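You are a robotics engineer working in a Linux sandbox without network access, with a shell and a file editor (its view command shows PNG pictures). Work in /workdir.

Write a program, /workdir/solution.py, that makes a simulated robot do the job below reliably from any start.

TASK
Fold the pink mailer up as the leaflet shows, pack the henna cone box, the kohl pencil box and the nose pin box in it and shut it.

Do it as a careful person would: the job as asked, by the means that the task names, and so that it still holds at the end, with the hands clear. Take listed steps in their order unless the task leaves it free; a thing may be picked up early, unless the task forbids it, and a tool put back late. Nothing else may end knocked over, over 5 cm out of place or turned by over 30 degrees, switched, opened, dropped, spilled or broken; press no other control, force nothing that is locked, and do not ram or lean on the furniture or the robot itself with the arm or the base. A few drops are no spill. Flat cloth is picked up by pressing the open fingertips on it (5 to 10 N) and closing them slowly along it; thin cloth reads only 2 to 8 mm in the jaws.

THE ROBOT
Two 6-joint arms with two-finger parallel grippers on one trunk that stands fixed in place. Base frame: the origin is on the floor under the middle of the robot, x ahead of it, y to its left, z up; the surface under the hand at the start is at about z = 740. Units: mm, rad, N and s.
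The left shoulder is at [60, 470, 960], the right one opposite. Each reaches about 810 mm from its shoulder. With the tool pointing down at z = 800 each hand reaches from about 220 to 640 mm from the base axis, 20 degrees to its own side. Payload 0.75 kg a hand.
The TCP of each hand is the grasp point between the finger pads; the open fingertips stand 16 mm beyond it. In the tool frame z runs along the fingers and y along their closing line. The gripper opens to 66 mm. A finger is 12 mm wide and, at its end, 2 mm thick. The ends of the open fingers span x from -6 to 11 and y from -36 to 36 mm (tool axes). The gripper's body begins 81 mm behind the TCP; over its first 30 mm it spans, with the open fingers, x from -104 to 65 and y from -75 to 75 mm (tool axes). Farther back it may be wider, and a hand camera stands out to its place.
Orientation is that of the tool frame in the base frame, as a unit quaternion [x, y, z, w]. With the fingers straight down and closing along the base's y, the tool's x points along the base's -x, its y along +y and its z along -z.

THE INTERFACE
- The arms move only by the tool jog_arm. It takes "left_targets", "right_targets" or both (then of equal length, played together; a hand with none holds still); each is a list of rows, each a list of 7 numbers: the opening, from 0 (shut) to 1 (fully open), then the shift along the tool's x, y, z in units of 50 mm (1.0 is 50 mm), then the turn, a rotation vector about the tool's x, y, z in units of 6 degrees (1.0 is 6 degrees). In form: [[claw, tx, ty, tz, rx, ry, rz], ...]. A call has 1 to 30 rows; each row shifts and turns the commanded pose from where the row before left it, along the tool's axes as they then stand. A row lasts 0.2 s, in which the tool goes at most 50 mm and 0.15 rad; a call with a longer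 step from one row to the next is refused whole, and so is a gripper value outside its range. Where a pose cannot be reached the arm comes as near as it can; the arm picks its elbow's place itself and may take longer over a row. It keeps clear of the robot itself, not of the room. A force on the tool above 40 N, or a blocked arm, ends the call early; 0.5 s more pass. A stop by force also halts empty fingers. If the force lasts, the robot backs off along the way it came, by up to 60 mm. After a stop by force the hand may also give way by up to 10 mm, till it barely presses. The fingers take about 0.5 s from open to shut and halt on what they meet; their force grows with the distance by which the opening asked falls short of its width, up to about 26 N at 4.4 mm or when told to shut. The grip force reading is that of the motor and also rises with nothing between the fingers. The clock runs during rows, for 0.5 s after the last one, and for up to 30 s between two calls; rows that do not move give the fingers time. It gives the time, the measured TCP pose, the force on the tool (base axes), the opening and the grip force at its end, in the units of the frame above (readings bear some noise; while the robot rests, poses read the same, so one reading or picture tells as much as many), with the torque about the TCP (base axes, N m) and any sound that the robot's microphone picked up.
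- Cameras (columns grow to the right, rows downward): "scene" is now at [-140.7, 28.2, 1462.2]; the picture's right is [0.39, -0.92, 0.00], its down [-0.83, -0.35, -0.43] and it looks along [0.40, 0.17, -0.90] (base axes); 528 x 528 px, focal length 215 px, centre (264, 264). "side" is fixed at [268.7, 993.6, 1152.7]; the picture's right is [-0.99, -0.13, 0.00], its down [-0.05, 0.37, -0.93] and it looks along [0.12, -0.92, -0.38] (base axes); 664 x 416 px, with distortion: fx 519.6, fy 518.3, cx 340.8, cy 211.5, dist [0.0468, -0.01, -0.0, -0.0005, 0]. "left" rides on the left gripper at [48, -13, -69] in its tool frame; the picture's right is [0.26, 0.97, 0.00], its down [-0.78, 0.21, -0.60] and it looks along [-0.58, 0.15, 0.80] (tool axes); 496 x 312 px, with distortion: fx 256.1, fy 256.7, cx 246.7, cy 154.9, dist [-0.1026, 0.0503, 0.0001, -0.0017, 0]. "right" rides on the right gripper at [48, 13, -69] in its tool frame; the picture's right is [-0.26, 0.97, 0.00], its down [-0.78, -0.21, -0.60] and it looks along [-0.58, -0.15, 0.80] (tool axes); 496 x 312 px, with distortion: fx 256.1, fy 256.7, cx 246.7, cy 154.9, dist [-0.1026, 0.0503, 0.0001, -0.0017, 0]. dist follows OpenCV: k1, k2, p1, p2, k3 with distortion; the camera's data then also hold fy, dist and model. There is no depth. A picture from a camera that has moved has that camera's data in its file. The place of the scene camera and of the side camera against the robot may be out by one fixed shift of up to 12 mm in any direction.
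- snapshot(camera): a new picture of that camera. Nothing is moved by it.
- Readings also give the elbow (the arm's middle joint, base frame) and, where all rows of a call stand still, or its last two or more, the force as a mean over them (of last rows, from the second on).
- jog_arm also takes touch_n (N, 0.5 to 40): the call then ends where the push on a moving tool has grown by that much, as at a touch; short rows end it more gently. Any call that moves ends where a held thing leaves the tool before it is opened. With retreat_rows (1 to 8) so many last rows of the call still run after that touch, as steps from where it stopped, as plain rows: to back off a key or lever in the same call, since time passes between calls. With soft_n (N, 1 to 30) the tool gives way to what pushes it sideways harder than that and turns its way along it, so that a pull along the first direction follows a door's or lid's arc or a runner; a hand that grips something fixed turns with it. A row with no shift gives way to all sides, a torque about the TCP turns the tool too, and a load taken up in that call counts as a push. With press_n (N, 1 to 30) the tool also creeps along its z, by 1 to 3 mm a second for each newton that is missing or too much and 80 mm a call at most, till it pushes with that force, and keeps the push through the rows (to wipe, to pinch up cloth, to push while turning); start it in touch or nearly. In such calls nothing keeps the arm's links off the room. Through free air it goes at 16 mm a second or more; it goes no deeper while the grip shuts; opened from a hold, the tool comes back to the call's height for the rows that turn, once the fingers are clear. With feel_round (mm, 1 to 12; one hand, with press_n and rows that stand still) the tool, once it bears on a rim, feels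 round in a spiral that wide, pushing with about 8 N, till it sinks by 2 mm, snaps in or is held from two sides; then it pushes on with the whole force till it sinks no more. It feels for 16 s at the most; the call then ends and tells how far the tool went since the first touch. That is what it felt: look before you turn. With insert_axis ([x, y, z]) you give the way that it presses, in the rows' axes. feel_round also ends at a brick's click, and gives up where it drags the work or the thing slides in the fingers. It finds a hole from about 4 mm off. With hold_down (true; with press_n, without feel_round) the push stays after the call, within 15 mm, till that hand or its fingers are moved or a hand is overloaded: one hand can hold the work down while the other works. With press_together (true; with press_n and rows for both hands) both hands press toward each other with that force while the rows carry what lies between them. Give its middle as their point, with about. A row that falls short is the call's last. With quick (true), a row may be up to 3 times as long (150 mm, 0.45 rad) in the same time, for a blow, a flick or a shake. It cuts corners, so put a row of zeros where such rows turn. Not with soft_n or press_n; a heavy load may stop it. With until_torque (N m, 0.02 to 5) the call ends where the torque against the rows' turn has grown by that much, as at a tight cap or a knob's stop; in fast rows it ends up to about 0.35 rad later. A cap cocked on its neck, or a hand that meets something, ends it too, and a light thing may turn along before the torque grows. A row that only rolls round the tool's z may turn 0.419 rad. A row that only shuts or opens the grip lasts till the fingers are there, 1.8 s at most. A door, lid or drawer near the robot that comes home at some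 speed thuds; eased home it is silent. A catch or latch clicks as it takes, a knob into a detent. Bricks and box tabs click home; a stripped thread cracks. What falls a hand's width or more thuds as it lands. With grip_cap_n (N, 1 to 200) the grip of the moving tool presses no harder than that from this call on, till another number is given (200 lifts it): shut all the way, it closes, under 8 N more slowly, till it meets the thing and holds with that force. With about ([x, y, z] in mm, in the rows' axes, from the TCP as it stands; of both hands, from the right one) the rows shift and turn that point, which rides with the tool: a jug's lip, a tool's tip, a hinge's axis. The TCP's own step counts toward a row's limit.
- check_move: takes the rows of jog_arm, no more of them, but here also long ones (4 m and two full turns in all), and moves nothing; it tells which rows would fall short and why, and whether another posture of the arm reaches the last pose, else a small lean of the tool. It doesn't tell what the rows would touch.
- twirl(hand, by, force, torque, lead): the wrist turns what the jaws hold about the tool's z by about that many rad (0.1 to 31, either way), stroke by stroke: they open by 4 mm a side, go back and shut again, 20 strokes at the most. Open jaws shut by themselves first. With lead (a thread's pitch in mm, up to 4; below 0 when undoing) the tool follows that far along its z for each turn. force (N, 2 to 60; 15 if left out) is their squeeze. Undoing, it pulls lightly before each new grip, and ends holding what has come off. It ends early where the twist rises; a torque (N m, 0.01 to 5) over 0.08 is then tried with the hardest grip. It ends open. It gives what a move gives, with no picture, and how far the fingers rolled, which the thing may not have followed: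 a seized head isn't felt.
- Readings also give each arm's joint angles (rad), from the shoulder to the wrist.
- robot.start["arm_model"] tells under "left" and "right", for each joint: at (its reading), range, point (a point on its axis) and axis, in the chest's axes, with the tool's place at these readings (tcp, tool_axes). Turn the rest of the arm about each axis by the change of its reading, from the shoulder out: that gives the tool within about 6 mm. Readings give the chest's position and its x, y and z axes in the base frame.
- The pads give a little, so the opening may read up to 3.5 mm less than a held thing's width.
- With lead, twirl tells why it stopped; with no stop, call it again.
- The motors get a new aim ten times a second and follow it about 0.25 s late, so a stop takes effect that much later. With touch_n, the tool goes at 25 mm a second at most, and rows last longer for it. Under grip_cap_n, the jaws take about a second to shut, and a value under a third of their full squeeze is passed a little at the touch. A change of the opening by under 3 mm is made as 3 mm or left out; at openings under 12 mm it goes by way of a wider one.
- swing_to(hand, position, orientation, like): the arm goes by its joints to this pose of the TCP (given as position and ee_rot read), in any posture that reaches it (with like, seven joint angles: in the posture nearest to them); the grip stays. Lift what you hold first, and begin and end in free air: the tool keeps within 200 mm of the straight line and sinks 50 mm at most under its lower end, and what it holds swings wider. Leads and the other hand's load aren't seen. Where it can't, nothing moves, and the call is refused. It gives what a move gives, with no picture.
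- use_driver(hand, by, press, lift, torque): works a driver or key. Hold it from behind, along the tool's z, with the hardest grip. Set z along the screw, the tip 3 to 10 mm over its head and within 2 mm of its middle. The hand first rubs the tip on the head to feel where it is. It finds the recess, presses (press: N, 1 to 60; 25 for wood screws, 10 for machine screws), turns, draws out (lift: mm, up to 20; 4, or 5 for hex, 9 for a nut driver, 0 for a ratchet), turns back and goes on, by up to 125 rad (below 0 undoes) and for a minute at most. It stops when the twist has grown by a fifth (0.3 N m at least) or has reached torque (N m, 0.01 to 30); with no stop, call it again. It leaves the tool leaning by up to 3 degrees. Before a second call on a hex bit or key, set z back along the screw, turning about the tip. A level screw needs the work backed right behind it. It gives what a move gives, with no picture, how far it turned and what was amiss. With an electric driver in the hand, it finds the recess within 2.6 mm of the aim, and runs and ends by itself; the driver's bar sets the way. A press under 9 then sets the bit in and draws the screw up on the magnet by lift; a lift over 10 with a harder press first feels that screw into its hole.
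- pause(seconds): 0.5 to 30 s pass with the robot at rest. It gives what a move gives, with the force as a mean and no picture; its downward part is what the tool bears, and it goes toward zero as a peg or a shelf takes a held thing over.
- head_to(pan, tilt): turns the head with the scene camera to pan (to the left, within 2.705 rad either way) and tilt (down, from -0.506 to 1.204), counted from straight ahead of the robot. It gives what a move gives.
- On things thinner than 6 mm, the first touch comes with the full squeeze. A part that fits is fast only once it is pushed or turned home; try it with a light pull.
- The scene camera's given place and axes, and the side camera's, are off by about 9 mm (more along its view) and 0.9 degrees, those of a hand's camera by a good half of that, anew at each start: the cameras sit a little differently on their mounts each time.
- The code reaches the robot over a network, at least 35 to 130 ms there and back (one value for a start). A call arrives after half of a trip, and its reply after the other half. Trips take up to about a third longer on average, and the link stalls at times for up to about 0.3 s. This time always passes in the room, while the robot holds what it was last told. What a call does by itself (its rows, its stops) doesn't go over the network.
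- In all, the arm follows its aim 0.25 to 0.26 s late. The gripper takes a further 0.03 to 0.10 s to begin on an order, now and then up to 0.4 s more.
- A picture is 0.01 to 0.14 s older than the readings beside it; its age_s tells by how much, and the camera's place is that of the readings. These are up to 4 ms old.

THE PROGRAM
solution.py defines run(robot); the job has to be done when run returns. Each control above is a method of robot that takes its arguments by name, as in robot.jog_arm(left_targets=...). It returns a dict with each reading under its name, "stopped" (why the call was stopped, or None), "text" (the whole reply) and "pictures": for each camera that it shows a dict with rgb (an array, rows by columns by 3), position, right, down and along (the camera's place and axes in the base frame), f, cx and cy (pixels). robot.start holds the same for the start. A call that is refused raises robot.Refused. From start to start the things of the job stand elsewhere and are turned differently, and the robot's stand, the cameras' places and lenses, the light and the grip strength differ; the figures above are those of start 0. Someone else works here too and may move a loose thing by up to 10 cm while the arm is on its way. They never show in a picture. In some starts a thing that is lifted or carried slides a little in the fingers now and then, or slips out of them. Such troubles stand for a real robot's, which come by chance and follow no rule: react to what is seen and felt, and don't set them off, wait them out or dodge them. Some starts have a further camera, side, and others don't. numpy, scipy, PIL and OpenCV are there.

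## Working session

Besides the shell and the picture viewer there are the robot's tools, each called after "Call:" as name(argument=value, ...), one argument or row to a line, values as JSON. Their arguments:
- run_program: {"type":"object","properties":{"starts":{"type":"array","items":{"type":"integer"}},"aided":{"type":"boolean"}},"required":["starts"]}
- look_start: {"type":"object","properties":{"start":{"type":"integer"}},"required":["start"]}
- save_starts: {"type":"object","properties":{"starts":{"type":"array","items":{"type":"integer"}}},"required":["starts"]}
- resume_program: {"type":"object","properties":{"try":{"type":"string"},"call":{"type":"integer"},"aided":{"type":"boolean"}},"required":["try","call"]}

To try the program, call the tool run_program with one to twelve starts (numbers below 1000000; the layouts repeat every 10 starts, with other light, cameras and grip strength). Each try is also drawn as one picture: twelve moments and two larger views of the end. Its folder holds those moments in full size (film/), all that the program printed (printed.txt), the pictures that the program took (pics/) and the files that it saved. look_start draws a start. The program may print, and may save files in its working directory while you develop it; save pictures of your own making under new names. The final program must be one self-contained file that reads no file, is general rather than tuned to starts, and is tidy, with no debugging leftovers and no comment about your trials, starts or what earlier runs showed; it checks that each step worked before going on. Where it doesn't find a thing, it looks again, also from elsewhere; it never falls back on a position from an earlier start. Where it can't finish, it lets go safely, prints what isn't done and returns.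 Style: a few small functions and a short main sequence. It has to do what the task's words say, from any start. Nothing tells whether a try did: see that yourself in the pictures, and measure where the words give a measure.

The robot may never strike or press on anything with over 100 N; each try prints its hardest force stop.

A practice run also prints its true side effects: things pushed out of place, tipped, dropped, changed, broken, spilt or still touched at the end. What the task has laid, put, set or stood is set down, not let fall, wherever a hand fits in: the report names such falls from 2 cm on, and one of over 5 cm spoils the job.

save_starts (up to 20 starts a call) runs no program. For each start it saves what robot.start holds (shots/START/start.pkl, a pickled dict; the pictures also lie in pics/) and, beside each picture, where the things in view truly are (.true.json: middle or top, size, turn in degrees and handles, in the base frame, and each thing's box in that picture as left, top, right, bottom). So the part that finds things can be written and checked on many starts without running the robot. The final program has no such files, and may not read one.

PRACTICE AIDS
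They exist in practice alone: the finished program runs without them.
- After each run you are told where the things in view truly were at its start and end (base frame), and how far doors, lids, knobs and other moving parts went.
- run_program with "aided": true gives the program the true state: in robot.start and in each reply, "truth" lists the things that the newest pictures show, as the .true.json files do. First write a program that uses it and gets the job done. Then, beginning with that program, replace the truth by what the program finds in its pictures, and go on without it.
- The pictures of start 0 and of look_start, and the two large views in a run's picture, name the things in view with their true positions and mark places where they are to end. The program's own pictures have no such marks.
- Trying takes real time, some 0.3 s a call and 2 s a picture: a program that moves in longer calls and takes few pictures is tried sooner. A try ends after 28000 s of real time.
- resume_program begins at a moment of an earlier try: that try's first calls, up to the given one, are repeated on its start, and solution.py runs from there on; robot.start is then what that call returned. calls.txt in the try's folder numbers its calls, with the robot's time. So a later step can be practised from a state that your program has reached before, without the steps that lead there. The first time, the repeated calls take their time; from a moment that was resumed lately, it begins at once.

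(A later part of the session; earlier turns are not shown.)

Call:
run_program(
  starts=[70,71,72,73,74,75,76,77,78,79],
)

```text
start 70: the program ran to its end; ended at 1802 s after 1077 calls; force stops 0; side effects: none; picture: runs/090_start70/film.png
truly, at the start (base frame, mm): pink mailer middle [354.0, 168.0, 741.0], turned -71.0 degrees; henna cone box middle [319.0, 473.0, 749.0], turned 151.0 degrees; pink mailer inside top [357.0, 169.0, 743.0], turned -71.0 degrees; kohl pencil box middle [429.0, -138.0, 748.0], turned -61.0 degrees; nose pin box middle [543.0, -104.0, 749.0], turned -55.0 degrees; pink mailer right front ear middle [310.0, 27.0, 741.0], turned to -0.0 degrees (shut 90.0, open 0.0); pink mailer right outer wall middle [395.0, 45.0, 741.0], turned to -0.0 degrees (shut 90.0, open 0.0); pink mailer right wall top middle [406.0, 12.0, 741.0], turned to 0.0 degrees (shut 90.0, open 0.0); pink mailer right inner wall middle [417.0, -21.0, 741.0], turned to 0.0 degrees (shut 90.0, open 0.0); pink mailer front wall middle [270.0, 140.0, 741.0], turned to 0.0 degrees (shut 90.0, open 0.0); pink mailer right back ear middle [474.0, 82.0, 741.0], turned to 0.0 degrees (shut 90.0, open 0.0); pink mailer left back ear middle [397.0, 309.0, 741.0], turned to 0.0 degrees (shut 90.0, open 0.0); pink mailer left lid wing middle [484.0, 328.0, 741.0], turned to 0.0 degrees (shut 90.0, open 0.0); pink mailer left wall top middle [301.0, 324.0, 741.0], turned to 0.0 degrees (shut 90.0, open 0.0); pink mailer left inner wall middle [290.0, 357.0, 741.0], turned to 0.0 degrees (shut 90.0, open 0.0); pink mailer left outer wall middle [312.0, 291.0, 741.0], turned to -0.0 degrees (shut 90.0, open 0.0)
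truly, at the end (base frame, mm): pink mailer middle [361.0, 20.0, 741.0], turned -89.0 degrees; henna cone box middle [356.0, 27.0, 752.0], turned 90.0 degrees; pink mailer inside top [365.0, 20.0, 743.0], turned -89.0 degrees; kohl pencil box middle [359.0, 16.0, 769.0], turned -88.0 degrees; nose pin box middle [359.0, 18.0, 786.0], turned 91.0 degrees; pink mailer left wall top middle [360.0, 115.0, 804.0], turned to 91.4 degrees (shut 90.0, open 0.0); scrap tray middle [373.0, -320.0, 751.0], turned -90.0 degrees; pink mailer right wall top middle [362.0, -75.0, 804.0], turned to 92.7 degrees (shut 90.0, open 0.0); pink mailer left outer wall middle [360.0, 118.0, 773.0], turned to 89.6 degrees (shut 90.0, open 0.0); pink mailer left front ear middle [329.0, 115.0, 772.0], turned to 89.5 degrees (shut 90.0, open 0.0); pink mailer left lid wing middle [361.0, 107.0, 779.0], turned to 89.0 degrees (shut 90.0, open 0.0); pink mailer right outer wall middle [362.0, -79.0, 773.0], turned to 89.6 degrees (shut 90.0, open 0.0); pink mailer left inner wall middle [360.0, 111.0, 773.0], turned to 88.0 degrees (shut 90.0, open 0.0); pink mailer right front ear middle [331.0, -76.0, 772.0], turned to 89.5 degrees (shut 90.0, open 0.0); pink mailer right lid wing middle [363.0, -67.0, 779.0], turned to 89.3 degrees (shut 90.0, open 0.0); pink mailer right inner wall middle [362.0, -72.0, 773.0], turned to 86.7 degrees (shut 90.0, open 0.0)
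truly, parts that move: pink mailer right front ear turns from 90 (shut) to 0 (open) degrees: -0 at the start, -17 to 144.8 on the way, 89.5 at the end; pink mailer right outer wall turns from 90 (shut) to 0 (open) degrees: -0 at the start, -0 to 90.5 on the way, 89.6 at the end; pink mailer right wall top turns from 90 (shut) to 0 (open) degrees: 0 at the start, -3.8 to 95.2 on the way, 92.7 at the end; pink mailer right inner wall turns from 90 (shut) to 0 (open) degrees: 0 at the start, 0 to 138.5 on the way, 86.7 at the end; pink mailer front wall turns from 90 (shut) to 0 (open) degrees: 0 at the start, 0 to 142.6 on the way, 89.2 at the end; pink mailer right back ear turns from 90 (shut) to 0 (open) degrees: 0 at the start, 0 to 155.3 on the way, 89.5 at the end; pink mailer left back ear turns from 90 (shut) to 0 (open) degrees: 0 at the start, 0 to 155.4 on the way, 89.5 at the end; pink mailer left lid wing turns from 90 (shut) to 0 (open) degrees: 0 at the start, 0 to 156.2 on the way, 89 at the end
The mailer is folded, packed and shut.

start 71: the program ran to its end; ended at 2057 s after 1184 calls; force stops 0; side effects: none; picture: runs/090_start71/film.png
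truly, at the start (base frame, mm): pink mailer middle [309.0, 73.0, 741.0], turned -54.0 degrees; henna cone box middle [596.0, 389.0, 749.0], turned 56.0 degrees; pink mailer inside top [313.0, 75.0, 743.0], turned -54.0 degrees; kohl pencil box middle [447.0, -253.0, 748.0], turned 32.0 degrees; nose pin box middle [592.0, -83.0, 749.0], turned -147.0 degrees; pink mailer left back ear middle [308.0, 221.0, 741.0], turned to 0.0 degrees (shut 90.0, open 0.0); pink mailer left lid wing middle [385.0, 265.0, 741.0], turned to 0.0 degrees (shut 90.0, open 0.0); pink mailer back wall middle [381.0, 125.0, 741.0], turned to -0.0 degrees (shut 90.0, open 0.0); pink mailer lid middle [450.0, 176.0, 741.0], turned to -0.0 degrees (shut 90.0, open 0.0); pink mailer left outer wall middle [233.0, 177.0, 741.0], turned to -0.0 degrees (shut 90.0, open 0.0); pink mailer left wall top middle [212.0, 206.0, 741.0], turned to 0.0 degrees (shut 90.0, open 0.0); pink mailer left inner wall middle [192.0, 233.0, 741.0], turned to 0.0 degrees (shut 90.0, open 0.0); pink mailer right front ear middle [310.0, -75.0, 741.0], turned to -0.0 degrees (shut 90.0, open 0.0); pink mailer tuck flap middle [517.0, 225.0, 741.0], turned to -0.0 degrees (shut 90.0, open 0.0); pink mailer front wall middle [239.0, 21.0, 741.0], turned to 0.0 degrees (shut 90.0, open 0.0); pink mailer right outer wall middle [386.0, -32.0, 741.0], turned to -0.0 degrees (shut 90.0, open 0.0)
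truly, at the end (base frame, mm): pink mailer middle [370.0, 20.0, 741.0], turned -90.0 degrees; henna cone box middle [369.0, 20.0, 752.0], turned 90.0 degrees; pink mailer inside top [374.0, 20.0, 743.0], turned -90.0 degrees; kohl pencil box middle [369.0, 17.0, 769.0], turned 91.0 degrees; nose pin box middle [371.0, 21.0, 786.0], turned -89.0 degrees; pink mailer left wall top middle [369.0, 115.0, 804.0], turned to 91.6 degrees (shut 90.0, open 0.0); pink mailer right wall top middle [371.0, -76.0, 804.0], turned to 92.9 degrees (shut 90.0, open 0.0); pink mailer left outer wall middle [369.0, 118.0, 773.0], turned to 89.6 degrees (shut 90.0, open 0.0); pink mailer left front ear middle [338.0, 115.0, 772.0], turned to 89.5 degrees (shut 90.0, open 0.0); pink mailer right outer wall middle [371.0, -79.0, 773.0], turned to 89.6 degrees (shut 90.0, open 0.0); pink mailer right front ear middle [339.0, -76.0, 772.0], turned to 89.5 degrees (shut 90.0, open 0.0); pink mailer left lid wing middle [370.0, 106.0, 779.0], turned to 91.3 degrees (shut 90.0, open 0.0); pink mailer left inner wall middle [369.0, 111.0, 773.0], turned to 87.7 degrees (shut 90.0, open 0.0); pink mailer right lid wing middle [372.0, -68.0, 779.0], turned to 89.0 degrees (shut 90.0, open 0.0); pink mailer right inner wall middle [371.0, -72.0, 773.0], turned to 86.5 degrees (shut 90.0, open 0.0); pink mailer left back ear middle [400.0, 115.0, 771.0], turned to 89.5 degrees (shut 90.0, open 0.0)
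truly, parts that move: pink mailer left back ear turns from 90 (shut) to 0 (open) degrees: 0 at the start, 0 to 157.6 on the way, 89.5 at the end; pink mailer left lid wing turns from 90 (shut) to 0 (open) degrees: 0 at the start, 0 to 157.8 on the way, 91.3 at the end; pink mailer back wall turns from 90 (shut) to 0 (open) degrees: -0 at the start, -0 to 91.2 on the way, 91.1 at the end; pink mailer lid turns from 90 (shut) to 0 (open) degrees: -0 at the start, -95.6 to 91.2 on the way, 91.2 at the end; pink mailer left outer wall turns from 90 (shut) to 0 (open) degrees: -0 at the start, -0 to 92.6 on the way, 89.6 at the end; pink mailer left wall top turns from 90 (shut) to 0 (open) degrees: 0 at the start, 0 to 94.4 on the way, 91.6 at the end; pink mailer left inner wall turns from 90 (shut) to 0 (open) degrees: 0 at the start, 0 to 133.9 on the way, 87.7 at the end; pink mailer right front ear turns from 90 (shut) to 0 (open) degrees: -0 at the start, -12.9 to 144.5 on the way, 89.5 at the end
The mailer is folded, packed and shut.

start 72: the program ran to its end; ended at 1877 s after 1125 calls; force stops 0; side effects: none; picture: runs/090_start72/film.png
truly, at the start (base frame, mm): pink mailer middle [353.0, 43.0, 741.0], turned -121.0 degrees; henna cone box middle [608.0, 468.0, 749.0], turned -180.0 degrees; pink mailer inside top [356.0, 41.0, 743.0], turned -121.0 degrees; kohl pencil box middle [442.0, -181.0, 751.0], turned 23.0 degrees; nose pin box middle [610.0, -107.0, 751.0], turned -59.0 degrees; pink mailer left front ear middle [339.0, 190.0, 741.0], turned to -0.0 degrees (shut 90.0, open 0.0); pink mailer left wall top middle [437.0, 185.0, 741.0], turned to 0.0 degrees (shut 90.0, open 0.0); pink mailer left outer wall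 middle [419.0, 155.0, 741.0], turned to -0.0 degrees (shut 90.0, open 0.0); pink mailer left inner wall middle [454.0, 214.0, 741.0], turned to 0.0 degrees (shut 90.0, open 0.0); pink mailer front wall middle [277.0, 87.0, 741.0], turned to 0.0 degrees (shut 90.0, open 0.0); pink mailer left back ear middle [488.0, 102.0, 741.0], turned to 0.0 degrees (shut 90.0, open 0.0); pink mailer right wall top middle [269.0, -99.0, 741.0], turned to -0.0 degrees (shut 90.0, open 0.0); pink mailer right outer wall middle [287.0, -69.0, 741.0], turned to -0.0 degrees (shut 90.0, open 0.0); pink mailer right inner wall middle [251.0, -129.0, 741.0], turned to -0.0 degrees (shut 90.0, open 0.0); pink mailer right back ear middle [366.0, -105.0, 741.0], turned to -0.0 degrees (shut 90.0, open 0.0); pink mailer right front ear middle [217.0, -16.0, 741.0], turned to -0.0 degrees (shut 90.0, open 0.0)
truly, at the end (base frame, mm): pink mailer middle [373.0, 17.0, 741.0], turned -90.0 degrees; henna cone box middle [371.0, 19.0, 752.0], turned 88.0 degrees; pink mailer inside top [377.0, 17.0, 743.0], turned -90.0 degrees; kohl pencil box middle [373.0, 16.0, 769.0], turned 90.0 degrees; nose pin box middle [369.0, 21.0, 786.0], turned -90.0 degrees; pink mailer left wall top middle [373.0, 113.0, 804.0], turned to 91.8 degrees (shut 90.0, open 0.0); pink mailer right wall top middle [373.0, -78.0, 804.0], turned to 91.7 degrees (shut 90.0, open 0.0); scrap tray middle [423.0, -320.0, 751.0], turned -90.0 degrees; pink mailer left outer wall middle [373.0, 116.0, 773.0], turned to 89.6 degrees (shut 90.0, open 0.0); pink mailer left front ear middle [342.0, 113.0, 772.0], turned to 89.5 degrees (shut 90.0, open 0.0); pink mailer right outer wall middle [373.0, -81.0, 773.0], turned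 to 89.6 degrees (shut 90.0, open 0.0); pink mailer right front ear middle [341.0, -78.0, 772.0], turned to 89.5 degrees (shut 90.0, open 0.0); pink mailer left lid wing middle [374.0, 104.0, 779.0], turned to 90.5 degrees (shut 90.0, open 0.0); pink mailer left inner wall middle [373.0, 109.0, 773.0], turned to 87.6 degrees (shut 90.0, open 0.0); pink mailer right lid wing middle [374.0, -69.0, 779.0], turned to 90.4 degrees (shut 90.0, open 0.0); pink mailer right inner wall middle [373.0, -74.0, 773.0], turned to 87.6 degrees (shut 90.0, open 0.0)
truly, parts that move: pink mailer left front ear turns from 90 (shut) to 0 (open) degrees: -0 at the start, -12.4 to 142 on the way, 89.5 at the end; pink mailer left wall top turns from 90 (shut) to 0 (open) degrees: 0 at the start, -2 to 94.5 on the way, 91.8 at the end; pink mailer left outer wall turns from 90 (shut) to 0 (open) degrees: -0 at the start, -0 to 92 on the way, 89.6 at the end; pink mailer left inner wall turns from 90 (shut) to 0 (open) degrees: 0 at the start, 0 to 134.8 on the way, 87.6 at the end; pink mailer front wall turns from 90 (shut) to 0 (open) degrees: 0 at the start, 0 to 140.9 on the way, 89.2 at the end; pink mailer left back ear turns from 90 (shut) to 0 (open) degrees: 0 at the start, 0 to 152.1 on the way, 89.5 at the end; pink mailer right wall top turns from 90 (shut) to 0 (open) degrees: -0 at the start, -4.9 to 94.7 on the way, 91.7 at the end; pink mailer right outer wall turns from 90 (shut) to 0 (open) degrees: -0 at the start, -0 to 90.5 on the way, 89.6 at the end
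The mailer is folded, packed and shut.

start 73: the program ran to its end; ended at 2181 s after 1225 calls; force stops 0; side effects: none; picture: runs/090_start73/film.png
truly, at the start (base frame, mm): pink mailer middle [340.0, -124.0, 741.0], turned -73.0 degrees; henna cone box middle [592.0, 347.0, 749.0], turned 103.0 degrees; pink mailer inside top [344.0, -123.0, 743.0], turned -73.0 degrees; kohl pencil box middle [602.0, -350.0, 748.0], turned -88.0 degrees; nose pin box middle [503.0, -296.0, 749.0], turned 0.0 degrees; pink mailer right wall top middle [389.0, -281.0, 741.0], turned to 0.0 degrees (shut 90.0, open 0.0); pink mailer right outer wall middle [379.0, -248.0, 741.0], turned to -0.0 degrees (shut 90.0, open 0.0); pink mailer left inner wall middle [280.0, 66.0, 741.0], turned to 0.0 degrees (shut 90.0, open 0.0); pink mailer right inner wall middle [400.0, -314.0, 741.0], turned to 0.0 degrees (shut 90.0, open 0.0); pink mailer left wall top middle [290.0, 33.0, 741.0], turned to 0.0 degrees (shut 90.0, open 0.0); pink mailer right front ear middle [293.0, -264.0, 741.0], turned to -0.0 degrees (shut 90.0, open 0.0); pink mailer left outer wall middle [301.0, 0.0, 741.0], turned to -0.0 degrees (shut 90.0, open 0.0); pink mailer right back ear middle [459.0, -212.0, 741.0], turned to 0.0 degrees (shut 90.0, open 0.0); pink mailer left front ear middle [221.0, -36.0, 741.0], turned to -0.0 degrees (shut 90.0, open 0.0); pink mailer left back ear middle [386.0, 16.0, 741.0], turned to 0.0 degrees (shut 90.0, open 0.0); pink mailer front wall middle [256.0, -150.0, 741.0], turned to 0.0 degrees (shut 90.0, open 0.0)
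truly, at the end (base frame, mm): pink mailer middle [337.0, 16.0, 741.0], turned -89.0 degrees; henna cone box middle [335.0, 18.0, 752.0], turned -90.0 degrees; pink mailer inside top [341.0, 17.0, 743.0], turned -89.0 degrees; kohl pencil box middle [332.0, 15.0, 769.0], turned -89.0 degrees; nose pin box middle [338.0, 11.0, 786.0], turned -91.0 degrees; pink mailer left lid wing middle [342.0, 104.0, 839.0], turned to 88.4 degrees (shut 90.0, open 0.0); pink mailer right lid wing middle [346.0, -70.0, 839.0], turned to 90.1 degrees (shut 90.0, open 0.0); pink mailer left wall top middle [335.0, 112.0, 804.0], turned to 90.9 degrees (shut 90.0, open 0.0); pink mailer right wall top middle [339.0, -79.0, 804.0], turned to 92.0 degrees (shut 90.0, open 0.0); pink mailer left outer wall middle [335.0, 115.0, 773.0], turned to 89.6 degrees (shut 90.0, open 0.0); pink mailer right outer wall middle [339.0, -82.0, 773.0], turned to 89.6 degrees (shut 90.0, open 0.0); pink mailer left inner wall middle [335.0, 108.0, 773.0], turned to 88.4 degrees (shut 90.0, open 0.0); pink mailer left front ear middle [304.0, 111.0, 772.0], turned to 89.5 degrees (shut 90.0, open 0.0); pink mailer right front ear middle [307.0, -79.0, 772.0], turned to 89.5 degrees (shut 90.0, open 0.0); pink mailer left back ear middle [366.0, 112.0, 771.0], turned to 89.5 degrees (shut 90.0, open 0.0); pink mailer right inner wall middle [339.0, -75.0, 773.0], turned to 87.4 degrees (shut 90.0, open 0.0)
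truly, parts that move: pink mailer right wall top turns from 90 (shut) to 0 (open) degrees: 0 at the start, -0.8 to 95.1 on the way, 92 at the end; pink mailer right outer wall turns from 90 (shut) to 0 (open) degrees: -0 at the start, -0.1 to 90.5 on the way, 89.6 at the end; pink mailer left inner wall turns from 90 (shut) to 0 (open) degrees: 0 at the start, 0 to 133.1 on the way, 88.4 at the end; pink mailer right inner wall turns from 90 (shut) to 0 (open) degrees: 0 at the start, 0 to 139.7 on the way, 87.4 at the end; pink mailer left wall top turns from 90 (shut) to 0 (open) degrees: 0 at the start, -3.8 to 94 on the way, 90.9 at the end; pink mailer right front ear turns from 90 (shut) to 0 (open) degrees: -0 at the start, -8.8 to 143.2 on the way, 89.5 at the end; pink mailer left outer wall turns from 90 (shut) to 0 (open) degrees: -0 at the start, -0 to 94.3 on the way, 89.6 at the end; pink mailer right back ear turns from 90 (shut) to 0 (open) degrees: 0 at the start, 0 to 152 on the way, 89.5 at the end
Stopped: the mailer cannot be held down. Not done: shutting the lid.

start 74: the program ran to its end; ended at 2065 s after 1179 calls; force stops 0; side effects: none; picture: runs/090_start74/film.png
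truly, at the start (base frame, mm): pink mailer middle [342.0, 54.0, 741.0], turned -75.0 degrees; henna cone box middle [564.0, 334.0, 749.0], turned -67.0 degrees; pink mailer inside top [345.0, 55.0, 743.0], turned -75.0 degrees; kohl pencil box middle [605.0, -302.0, 748.0], turned -153.0 degrees; nose pin box middle [474.0, -277.0, 749.0], turned -56.0 degrees; pink mailer left outer wall middle [309.0, 180.0, 741.0], turned to -0.0 degrees (shut 90.0, open 0.0); pink mailer left back ear middle [395.0, 192.0, 741.0], turned to 0.0 degrees (shut 90.0, open 0.0); pink mailer back wall middle [427.0, 76.0, 741.0], turned to -0.0 degrees (shut 90.0, open 0.0); pink mailer left wall top middle [300.0, 214.0, 741.0], turned to 0.0 degrees (shut 90.0, open 0.0); pink mailer left front ear middle [227.0, 149.0, 741.0], turned to -0.0 degrees (shut 90.0, open 0.0); pink mailer front wall middle [257.0, 32.0, 741.0], turned to 0.0 degrees (shut 90.0, open 0.0); pink mailer right front ear middle [288.0, -84.0, 741.0], turned to -0.0 degrees (shut 90.0, open 0.0); pink mailer left inner wall middle [291.0, 247.0, 741.0], turned to 0.0 degrees (shut 90.0, open 0.0); pink mailer left lid wing middle [483.0, 205.0, 741.0], turned to 0.0 degrees (shut 90.0, open 0.0); pink mailer right outer wall middle [374.0, -72.0, 741.0], turned to -0.0 degrees (shut 90.0, open 0.0); pink mailer right wall top middle [383.0, -105.0, 741.0], turned to 0.0 degrees (shut 90.0, open 0.0)
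truly, at the end (base frame, mm): pink mailer middle [366.0, 19.0, 741.0], turned -91.0 degrees; henna cone box middle [367.0, 21.0, 752.0], turned -90.0 degrees; pink mailer inside top [370.0, 19.0, 743.0], turned -91.0 degrees; kohl pencil box middle [364.0, 19.0, 769.0], turned -91.0 degrees; nose pin box middle [365.0, 18.0, 786.0], turned -91.0 degrees; pink mailer left wall top middle [367.0, 114.0, 804.0], turned to 91.2 degrees (shut 90.0, open 0.0); pink mailer right wall top middle [365.0, -77.0, 804.0], turned to 92.6 degrees (shut 90.0, open 0.0); pink mailer left outer wall middle [367.0, 117.0, 773.0], turned to 89.6 degrees (shut 90.0, open 0.0); pink mailer left front ear middle [335.0, 114.0, 772.0], turned to 89.5 degrees (shut 90.0, open 0.0); pink mailer left lid wing middle [368.0, 106.0, 779.0], turned to 89.9 degrees (shut 90.0, open 0.0); pink mailer left inner wall middle [367.0, 110.0, 773.0], turned to 88.1 degrees (shut 90.0, open 0.0); pink mailer right outer wall middle [365.0, -80.0, 773.0], turned to 89.6 degrees (shut 90.0, open 0.0); pink mailer left back ear middle [398.0, 113.0, 771.0], turned to 89.5 degrees (shut 90.0, open 0.0); pink mailer right front ear middle [333.0, -76.0, 772.0], turned to 89.5 degrees (shut 90.0, open 0.0); pink mailer right lid wing middle [366.0, -68.0, 779.0], turned to 90.9 degrees (shut 90.0, open 0.0); pink mailer right inner wall middle [365.0, -73.0, 773.0], turned to 86.7 degrees (shut 90.0, open 0.0)
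truly, parts that move: pink mailer left outer wall turns from 90 (shut) to 0 (open) degrees: -0 at the start, -0 to 92.1 on the way, 89.6 at the end; pink mailer left back ear turns from 90 (shut) to 0 (open) degrees: 0 at the start, 0 to 157.3 on the way, 89.5 at the end; pink mailer back wall turns from 90 (shut) to 0 (open) degrees: -0 at the start, -0 to 91.2 on the way, 91.1 at the end; pink mailer left wall top turns from 90 (shut) to 0 (open) degrees: 0 at the start, 0 to 94.3 on the way, 91.2 at the end; pink mailer left front ear turns from 90 (shut) to 0 (open) degrees: -0 at the start, -15.8 to 143.7 on the way, 89.5 at the end; pink mailer front wall turns from 90 (shut) to 0 (open) degrees: 0 at the start, 0 to 142.1 on the way, 89.2 at the end; pink mailer right front ear turns from 90 (shut) to 0 (open) degrees: -0 at the start, -15.3 to 147.7 on the way, 89.5 at the end; pink mailer left inner wall turns from 90 (shut) to 0 (open) degrees: 0 at the start, 0 to 134 on the way, 88.1 at the end
The mailer is folded, packed and shut.

start 75: the program ran to its end; ended at 1978 s after 1152 calls; force stops 0; side effects: none; picture: runs/090_start75/film.png
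truly, at the start (base frame, mm): pink mailer middle [317.0, 130.0, 741.0], turned -60.0 degrees; henna cone box middle [349.0, 485.0, 749.0], turned 52.0 degrees; pink mailer inside top [321.0, 132.0, 743.0], turned -60.0 degrees; kohl pencil box middle [323.0, -151.0, 748.0], turned 146.0 degrees; nose pin box middle [515.0, -154.0, 749.0], turned -10.0 degrees; pink mailer left lid wing middle [414.0, 312.0, 741.0], turned to 0.0 degrees (shut 90.0, open 0.0); pink mailer tuck flap middle [540.0, 258.0, 741.0], turned to -0.0 degrees (shut 90.0, open 0.0); pink mailer lid middle [468.0, 216.0, 741.0], turned to -0.0 degrees (shut 90.0, open 0.0); pink mailer left back ear middle [333.0, 277.0, 741.0], turned to 0.0 degrees (shut 90.0, open 0.0); pink mailer right front ear middle [302.0, -18.0, 741.0], turned to -0.0 degrees (shut 90.0, open 0.0); pink mailer back wall middle [394.0, 174.0, 741.0], turned to -0.0 degrees (shut 90.0, open 0.0); pink mailer right outer wall middle [382.0, 17.0, 741.0], turned to -0.0 degrees (shut 90.0, open 0.0); pink mailer front wall middle [241.0, 86.0, 741.0], turned to 0.0 degrees (shut 90.0, open 0.0); pink mailer right wall top middle [399.0, -13.0, 741.0], turned to 0.0 degrees (shut 90.0, open 0.0); pink mailer right inner wall middle [416.0, -43.0, 741.0], turned to 0.0 degrees (shut 90.0, open 0.0); pink mailer right lid wing middle [524.0, 121.0, 741.0], turned to 0.0 degrees (shut 90.0, open 0.0)
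truly, at the end (base frame, mm): pink mailer middle [375.0, 17.0, 741.0], turned -91.0 degrees; henna cone box middle [373.0, 16.0, 752.0], turned 88.0 degrees; pink mailer inside top [379.0, 17.0, 743.0], turned -91.0 degrees; kohl pencil box middle [374.0, 18.0, 769.0], turned -91.0 degrees; nose pin box middle [376.0, 18.0, 786.0], turned 86.0 degrees; pink mailer left wall top middle [376.0, 112.0, 804.0], turned to 91.7 degrees (shut 90.0, open 0.0); scrap tray middle [373.0, -320.0, 751.0], turned -90.0 degrees; pink mailer right wall top middle [373.0, -79.0, 804.0], turned to 93.5 degrees (shut 90.0, open 0.0); pink mailer left outer wall middle [376.0, 115.0, 773.0], turned to 89.6 degrees (shut 90.0, open 0.0); pink mailer left front ear middle [344.0, 112.0, 772.0], turned to 89.5 degrees (shut 90.0, open 0.0); pink mailer left lid wing middle [377.0, 104.0, 779.0], turned to 89.9 degrees (shut 90.0, open 0.0); pink mailer right front ear middle [342.0, -78.0, 772.0], turned to 89.5 degrees (shut 90.0, open 0.0); pink mailer right outer wall middle [373.0, -82.0, 773.0], turned to 89.6 degrees (shut 90.0, open 0.0); pink mailer left inner wall middle [376.0, 108.0, 773.0], turned to 87.6 degrees (shut 90.0, open 0.0); pink mailer right lid wing middle [374.0, -70.0, 779.0], turned to 91.5 degrees (shut 90.0, open 0.0); pink mailer right inner wall middle [374.0, -75.0, 773.0], turned to 85.9 degrees (shut 90.0, open 0.0)
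truly, parts that move: pink mailer left lid wing turns from 90 (shut) to 0 (open) degrees: 0 at the start, 0 to 156 on the way, 89.9 at the end; pink mailer tuck flap turns from 90 (shut) to 0 (open) degrees: -0 at the start, -0 to 113.6 on the way, 88.4 at the end; pink mailer lid turns from 90 (shut) to 0 (open) degrees: -0 at the start, -96.7 to 91.2 on the way, 91.2 at the end; pink mailer left back ear turns from 90 (shut) to 0 (open) degrees: 0 at the start, 0 to 158.7 on the way, 89.5 at the end; pink mailer right front ear turns from 90 (shut) to 0 (open) degrees: -0 at the start, -18 to 142.8 on the way, 89.5 at the end; pink mailer back wall turns from 90 (shut) to 0 (open) degrees: -0 at the start, -0 to 91.2 on the way, 91.1 at the end; pink mailer right outer wall turns from 90 (shut) to 0 (open) degrees: -0 at the start, -0.1 to 90.5 on the way, 89.6 at the end; pink mailer front wall turns from 90 (shut) to 0 (open) degrees: 0 at the start, 0 to 143 on the way, 89.2 at the end
The mailer is folded, packed and shut.

start 76: the program ran to its end; ended at 1896 s after 1100 calls; force stops 0; side effects: none; picture: runs/090_start76/film.png
truly, at the start (base frame, mm): pink mailer middle [330.0, 43.0, 741.0], turned -94.0 degrees; henna cone box middle [613.0, 385.0, 749.0], turned -178.0 degrees; pink mailer inside top [334.0, 42.0, 743.0], turned -94.0 degrees; kohl pencil box middle [559.0, -178.0, 748.0], turned -93.0 degrees; nose pin box middle [668.0, -114.0, 749.0], turned 90.0 degrees; spares block middle [423.0, -765.0, 748.0], turned -90.0 degrees; incense burner middle [423.0, -550.0, 771.0], turned -90.0 degrees; pink mailer left outer wall middle [339.0, 172.0, 741.0], turned to -0.0 degrees (shut 90.0, open 0.0); pink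 mailer left wall top middle [341.0, 207.0, 741.0], turned to 0.0 degrees (shut 90.0, open 0.0); pink mailer left back ear middle [424.0, 157.0, 741.0], turned to 0.0 degrees (shut 90.0, open 0.0); pink mailer left inner wall middle [343.0, 241.0, 741.0], turned to 0.0 degrees (shut 90.0, open 0.0); pink mailer left front ear middle [251.0, 168.0, 741.0], turned to -0.0 degrees (shut 90.0, open 0.0); pink mailer left lid wing middle [512.0, 141.0, 741.0], turned to 0.0 degrees (shut 90.0, open 0.0); pink mailer back wall middle [418.0, 37.0, 741.0], turned to -0.0 degrees (shut 90.0, open 0.0); steel incense dish middle [543.0, -650.0, 747.0], turned 90.0 degrees; pink mailer front wall middle [243.0, 48.0, 741.0], turned to -0.0 degrees (shut 90.0, open 0.0)
truly, at the end (base frame, mm): pink mailer middle [357.0, 20.0, 741.0], turned -90.0 degrees; henna cone box middle [356.0, 23.0, 752.0], turned 89.0 degrees; pink mailer inside top [361.0, 20.0, 743.0], turned -90.0 degrees; kohl pencil box middle [356.0, 20.0, 769.0], turned -90.0 degrees; nose pin box middle [357.0, 20.0, 786.0], turned -89.0 degrees; pink mailer left wall top middle [357.0, 115.0, 804.0], turned to 91.3 degrees (shut 90.0, open 0.0); pink mailer right wall top middle [357.0, -75.0, 804.0], turned to 93.3 degrees (shut 90.0, open 0.0); scrap tray middle [423.0, -320.0, 751.0], turned -90.0 degrees; pink mailer left outer wall middle [357.0, 119.0, 773.0], turned to 89.6 degrees (shut 90.0, open 0.0); pink mailer left front ear middle [325.0, 115.0, 772.0], turned to 89.5 degrees (shut 90.0, open 0.0); pink mailer left lid wing middle [358.0, 107.0, 779.0], turned to 89.8 degrees (shut 90.0, open 0.0); pink mailer right outer wall middle [357.0, -78.0, 773.0], turned to 89.6 degrees (shut 90.0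, open 0.0); pink mailer left inner wall middle [357.0, 112.0, 773.0], turned to 88.0 degrees (shut 90.0, open 0.0); pink mailer right front ear middle [325.0, -75.0, 772.0], turned to 89.5 degrees (shut 90.0, open 0.0); pink mailer right lid wing middle [358.0, -67.0, 779.0], turned to 89.5 degrees (shut 90.0, open 0.0); pink mailer right inner wall middle [357.0, -71.0, 773.0], turned to 86.1 degrees (shut 90.0, open 0.0)
truly, parts that move: pink mailer left outer wall turns from 90 (shut) to 0 (open) degrees: -0 at the start, -0 to 93.1 on the way, 89.6 at the end; pink mailer left wall top turns from 90 (shut) to 0 (open) degrees: 0 at the start, -3.8 to 93.8 on the way, 91.3 at the end; pink mailer left back ear turns from 90 (shut) to 0 (open) degrees: 0 at the start, 0 to 159.8 on the way, 89.5 at the end; pink mailer left inner wall turns from 90 (shut) to 0 (open) degrees: 0 at the start, 0 to 137 on the way, 88 at the end; pink mailer left front ear turns from 90 (shut) to 0 (open) degrees: -0 at the start, -14.6 to 144.5 on the way, 89.5 at the end; pink mailer left lid wing turns from 90 (shut) to 0 (open) degrees: 0 at the start, -0.3 to 155.8 on the way, 89.8 at the end; pink mailer back wall turns from 90 (shut) to 0 (open) degrees: -0 at the start, -0 to 91.1 on the way, 91.1 at the end; pink mailer front wall turns from 90 (shut) to 0 (open) degrees: -0 at the start, -0 to 141.9 on the way, 89.3 at the end
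The mailer is folded, packed and shut.

start 77: the program ran to its end; ended at 2030 s after 1188 calls; force stops 0; side effects: none; picture: runs/090_start77/film.png
truly, at the start (base frame, mm): pink mailer middle [291.0, 118.0, 741.0], turned -97.0 degrees; henna cone box middle [363.0, 471.0, 749.0], turned -127.0 degrees; pink mailer inside top [295.0, 117.0, 743.0], turned -97.0 degrees; kohl pencil box middle [346.0, -159.0, 748.0], turned -115.0 degrees; nose pin box middle [580.0, -183.0, 749.0], turned -66.0 degrees; pink mailer right inner wall middle [267.0, -80.0, 741.0], turned to 0.0 degrees (shut 90.0, open 0.0); pink mailer right back ear middle [363.0, -12.0, 741.0], turned to 0.0 degrees (shut 90.0, open 0.0); pink mailer right wall top middle [271.0, -46.0, 741.0], turned to 0.0 degrees (shut 90.0, open 0.0); pink mailer right outer wall middle [275.0, -11.0, 741.0], turned to -0.0 degrees (shut 90.0, open 0.0); pink mailer right lid wing middle [451.0, -13.0, 741.0], turned to 0.0 degrees (shut 90.0, open 0.0); pink mailer left back ear middle [392.0, 226.0, 741.0], turned to 0.0 degrees (shut 90.0, open 0.0); pink mailer left lid wing middle [478.0, 206.0, 741.0], turned to 0.0 degrees (shut 90.0, open 0.0); pink mailer left inner wall middle [315.0, 315.0, 741.0], turned to 0.0 degrees (shut 90.0, open 0.0); pink mailer left wall top middle [311.0, 281.0, 741.0], turned to 0.0 degrees (shut 90.0, open 0.0); pink mailer right front ear middle [191.0, 9.0, 741.0], turned to -0.0 degrees (shut 90.0, open 0.0); pink mailer left outer wall middle [307.0, 247.0, 741.0], turned to -0.0 degrees (shut 90.0, open 0.0)
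truly, at the end (base frame, mm): pink mailer middle [350.0, 18.0, 741.0], turned -90.0 degrees; henna cone box middle [350.0, 17.0, 752.0], turned -92.0 degrees; pink mailer inside top [354.0, 18.0, 743.0], turned -90.0 degrees; kohl pencil box middle [350.0, 15.0, 769.0], turned -90.0 degrees; nose pin box middle [348.0, 12.0, 786.0], turned 91.0 degrees; pink mailer left wall top middle [350.0, 114.0, 804.0], turned to 91.1 degrees (shut 90.0, open 0.0); scrap tray middle [373.0, -320.0, 751.0], turned -90.0 degrees; pink mailer right wall top middle [351.0, -77.0, 804.0], turned to 92.9 degrees (shut 90.0, open 0.0); pink mailer left outer wall middle [350.0, 117.0, 773.0], turned to 89.6 degrees (shut 90.0, open 0.0); pink mailer left front ear middle [318.0, 113.0, 772.0], turned to 89.5 degrees (shut 90.0, open 0.0); pink mailer left lid wing middle [351.0, 105.0, 779.0], turned to 90.2 degrees (shut 90.0, open 0.0); pink mailer left inner wall middle [350.0, 110.0, 773.0], turned to 88.3 degrees (shut 90.0, open 0.0); pink mailer right outer wall middle [351.0, -80.0, 773.0], turned to 89.6 degrees (shut 90.0, open 0.0); pink mailer left back ear middle [381.0, 114.0, 771.0], turned to 89.5 degrees (shut 90.0, open 0.0); pink mailer right front ear middle [319.0, -77.0, 772.0], turned to 89.5 degrees (shut 90.0, open 0.0); pink mailer right lid wing middle [352.0, -69.0, 779.0], turned to 89.6 degrees (shut 90.0, open 0.0)
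truly, parts that move: pink mailer right inner wall turns from 90 (shut) to 0 (open) degrees: 0 at the start, 0 to 138.6 on the way, 86.5 at the end; pink mailer right back ear turns from 90 (shut) to 0 (open) degrees: 0 at the start, 0 to 157.9 on the way, 89.5 at the end; pink mailer right wall top turns from 90 (shut) to 0 (open) degrees: 0 at the start, -2.6 to 94.9 on the way, 92.9 at the end; pink mailer right outer wall turns from 90 (shut) to 0 (open) degrees: -0 at the start, -0 to 90.5 on the way, 89.6 at the end; pink mailer right lid wing turns from 90 (shut) to 0 (open) degrees: 0 at the start, 0 to 155.5 on the way, 89.6 at the end; pink mailer left back ear turns from 90 (shut) to 0 (open) degrees: 0 at the start, 0 to 155.5 on the way, 89.5 at the end; pink mailer left lid wing turns from 90 (shut) to 0 (open) degrees: 0 at the start, 0 to 156.6 on the way, 90.2 at the end; pink mailer left inner wall turns from 90 (shut) to 0 (open) degrees: 0 at the start, 0 to 135.7 on the way, 88.3 at the end
The mailer is folded, packed and shut.

start 78: the program ran to its end; ended at 2174 s after 1229 calls; force stops 0; side effects: none; picture: runs/090_start78/film.png
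truly, at the start (base frame, mm): pink mailer middle [354.0, 17.0, 741.0], turned -116.0 degrees; henna cone box middle [606.0, 277.0, 749.0], turned -106.0 degrees; pink mailer inside top [358.0, 15.0, 743.0], turned -116.0 degrees; kohl pencil box middle [584.0, -280.0, 748.0], turned -86.0 degrees; nose pin box middle [356.0, -233.0, 749.0], turned -170.0 degrees; pink mailer left front ear middle [329.0, 163.0, 741.0], turned to -0.0 degrees (shut 90.0, open 0.0); pink mailer front wall middle [275.0, 56.0, 741.0], turned to 0.0 degrees (shut 90.0, open 0.0); pink mailer left outer wall middle [412.0, 134.0, 741.0], turned to -0.0 degrees (shut 90.0, open 0.0); pink mailer left wall top middle [427.0, 165.0, 741.0], turned to 0.0 degrees (shut 90.0, open 0.0); pink mailer left inner wall middle [442.0, 196.0, 741.0], turned to 0.0 degrees (shut 90.0, open 0.0); pink mailer left back ear middle [485.0, 86.0, 741.0], turned to 0.0 degrees (shut 90.0, open 0.0); pink mailer back wall middle [433.0, -22.0, 741.0], turned to -0.0 degrees (shut 90.0, open 0.0); pink mailer right back ear middle [379.0, -129.0, 741.0], turned to 0.0 degrees (shut 90.0, open 0.0); pink mailer right lid wing middle [462.0, -159.0, 741.0], turned to 0.0 degrees (shut 90.0, open 0.0); pink mailer right wall top middle [281.0, -131.0, 741.0], turned to 0.0 degrees (shut 90.0, open 0.0); pink mailer right inner wall middle [266.0, -162.0, 741.0], turned to 0.0 degrees (shut 90.0, open 0.0)
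truly, at the end (base frame, mm): pink mailer middle [359.0, 18.0, 741.0], turned -90.0 degrees; henna cone box middle [360.0, 16.0, 752.0], turned -91.0 degrees; pink mailer inside top [363.0, 18.0, 743.0], turned -90.0 degrees; kohl pencil box middle [361.0, 15.0, 769.0], turned -90.0 degrees; nose pin box middle [359.0, 14.0, 786.0], turned -91.0 degrees; pink mailer left wall top middle [360.0, 113.0, 804.0], turned to 91.7 degrees (shut 90.0, open 0.0); pink mailer right wall top middle [359.0, -78.0, 804.0], turned to 92.8 degrees (shut 90.0, open 0.0); pink mailer left outer wall middle [360.0, 116.0, 773.0], turned to 89.6 degrees (shut 90.0, open 0.0); pink mailer left front ear middle [328.0, 113.0, 772.0], turned to 89.5 degrees (shut 90.0, open 0.0); pink mailer left lid wing middle [361.0, 103.0, 779.0], turned to 93.7 degrees (shut 90.0, open 0.0); pink mailer left inner wall middle [360.0, 109.0, 773.0], turned to 87.6 degrees (shut 90.0, open 0.0); pink mailer right outer wall middle [359.0, -81.0, 773.0], turned to 89.6 degrees (shut 90.0, open 0.0); pink mailer right front ear middle [327.0, -77.0, 772.0], turned to 89.5 degrees (shut 90.0, open 0.0); pink mailer left back ear middle [391.0, 113.0, 771.0], turned to 89.5 degrees (shut 90.0, open 0.0); pink mailer right lid wing middle [360.0, -69.0, 779.0], turned to 90.3 degrees (shut 90.0, open 0.0); pink mailer right inner wall middle [359.0, -74.0, 773.0], turned to 86.5 degrees (shut 90.0, open 0.0)
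truly, parts that move: pink mailer left front ear turns from 90 (shut) to 0 (open) degrees: -0 at the start, -17 to 142.9 on the way, 89.5 at the end; pink mailer front wall turns from 90 (shut) to 0 (open) degrees: 0 at the start, 0 to 142.7 on the way, 89.2 at the end; pink mailer left outer wall turns from 90 (shut) to 0 (open) degrees: -0 at the start, -0 to 93.1 on the way, 89.6 at the end; pink mailer left wall top turns from 90 (shut) to 0 (open) degrees: 0 at the start, -4.9 to 94.1 on the way, 91.7 at the end; pink mailer left inner wall turns from 90 (shut) to 0 (open) degrees: 0 at the start, 0 to 138.3 on the way, 87.6 at the end; pink mailer left back ear turns from 90 (shut) to 0 (open) degrees: 0 at the start, 0 to 156.3 on the way, 89.5 at the end; pink mailer back wall turns from 90 (shut) to 0 (open) degrees: -0 at the start, -0 to 91.2 on the way, 91.2 at the end; pink mailer right back ear turns from 90 (shut) to 0 (open) degrees: 0 at the start, 0 to 153.5 on the way, 89.5 at the end
The mailer is folded, packed and shut.

start 79: the program ran to its end; ended at 1911 s after 1097 calls; force stops 0; side effects: none; picture: runs/090_start79/film.png
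truly, at the start (base frame, mm): pink mailer middle [297.0, 85.0, 741.0], turned -77.0 degrees; henna cone box middle [440.0, 471.0, 749.0], turned -11.0 degrees; pink mailer inside top [301.0, 86.0, 743.0], turned -77.0 degrees; kohl pencil box middle [581.0, -70.0, 748.0], turned 104.0 degrees; nose pin box middle [451.0, -140.0, 749.0], turned -161.0 degrees; pink mailer left lid wing middle [444.0, 231.0, 741.0], turned to 0.0 degrees (shut 90.0, open 0.0); pink mailer right inner wall middle [341.0, -109.0, 741.0], turned to 0.0 degrees (shut 90.0, open 0.0); pink mailer left back ear middle [356.0, 221.0, 741.0], turned to 0.0 degrees (shut 90.0, open 0.0); pink mailer right wall top middle [334.0, -76.0, 741.0], turned to 0.0 degrees (shut 90.0, open 0.0); pink mailer right outer wall middle [326.0, -42.0, 741.0], turned to -0.0 degrees (shut 90.0, open 0.0); pink mailer right front ear middle [239.0, -51.0, 741.0], turned to -0.0 degrees (shut 90.0, open 0.0); pink mailer right back ear middle [408.0, -13.0, 741.0], turned to 0.0 degrees (shut 90.0, open 0.0); pink mailer left inner wall middle [254.0, 279.0, 741.0], turned to 0.0 degrees (shut 90.0, open 0.0); pink mailer left wall top middle [261.0, 246.0, 741.0], turned to 0.0 degrees (shut 90.0, open 0.0); pink mailer left outer wall middle [269.0, 212.0, 741.0], turned to -0.0 degrees (shut 90.0, open 0.0); pink mailer lid middle [468.0, 123.0, 741.0], turned to -0.0 degrees (shut 90.0, open 0.0)
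truly, at the end (base frame, mm): pink mailer middle [378.0, 21.0, 741.0], turned -90.0 degrees; henna cone box middle [373.0, 23.0, 752.0], turned 90.0 degrees; pink mailer inside top [382.0, 21.0, 743.0], turned -90.0 degrees; kohl pencil box middle [378.0, 21.0, 769.0], turned 91.0 degrees; nose pin box middle [377.0, 20.0, 786.0], turned -91.0 degrees; pink mailer left wall top middle [377.0, 116.0, 804.0], turned to 91.4 degrees (shut 90.0, open 0.0); scrap tray middle [375.0, -320.0, 751.0], turned -90.0 degrees; pink mailer right wall top middle [378.0, -74.0, 804.0], turned to 92.7 degrees (shut 90.0, open 0.0); pink mailer left front ear middle [345.0, 116.0, 772.0], turned to 89.5 degrees (shut 90.0, open 0.0); pink mailer left outer wall middle [377.0, 120.0, 773.0], turned to 89.6 degrees (shut 90.0, open 0.0); pink mailer left lid wing middle [378.0, 108.0, 779.0], turned to 91.0 degrees (shut 90.0, open 0.0); pink mailer left inner wall middle [377.0, 112.0, 773.0], turned to 87.9 degrees (shut 90.0, open 0.0); pink mailer right outer wall middle [378.0, -77.0, 773.0], turned to 89.6 degrees (shut 90.0, open 0.0); pink mailer right front ear middle [346.0, -74.0, 772.0], turned to 89.5 degrees (shut 90.0, open 0.0); pink mailer right lid wing middle [379.0, -65.0, 779.0], turned to 91.2 degrees (shut 90.0, open 0.0); pink mailer left back ear middle [408.0, 116.0, 771.0], turned to 89.5 degrees (shut 90.0, open 0.0)
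truly, parts that move: pink mailer left lid wing turns from 90 (shut) to 0 (open) degrees: 0 at the start, 0 to 157.8 on the way, 91 at the end; pink mailer right inner wall turns from 90 (shut) to 0 (open) degrees: 0 at the start, 0 to 140 on the way, 86.7 at the end; pink mailer left back ear turns from 90 (shut) to 0 (open) degrees: 0 at the start, 0 to 160.8 on the way, 89.5 at the end; pink mailer right wall top turns from 90 (shut) to 0 (open) degrees: 0 at the start, -3.6 to 94.9 on the way, 92.7 at the end; pink mailer right outer wall turns from 90 (shut) to 0 (open) degrees: -0 at the start, -0 to 90.5 on the way, 89.6 at the end; pink mailer right front ear turns from 90 (shut) to 0 (open) degrees: -0 at the start, -17.5 to 146.2 on the way, 89.5 at the end; pink mailer right back ear turns from 90 (shut) to 0 (open) degrees: 0 at the start, 0 to 156.2 on the way, 89.5 at the end; pink mailer left inner wall turns from 90 (shut) to 0 (open) degrees: 0 at the start, 0 to 137.8 on the way, 87.9 at the end
The mailer is folded, packed and shut.
```

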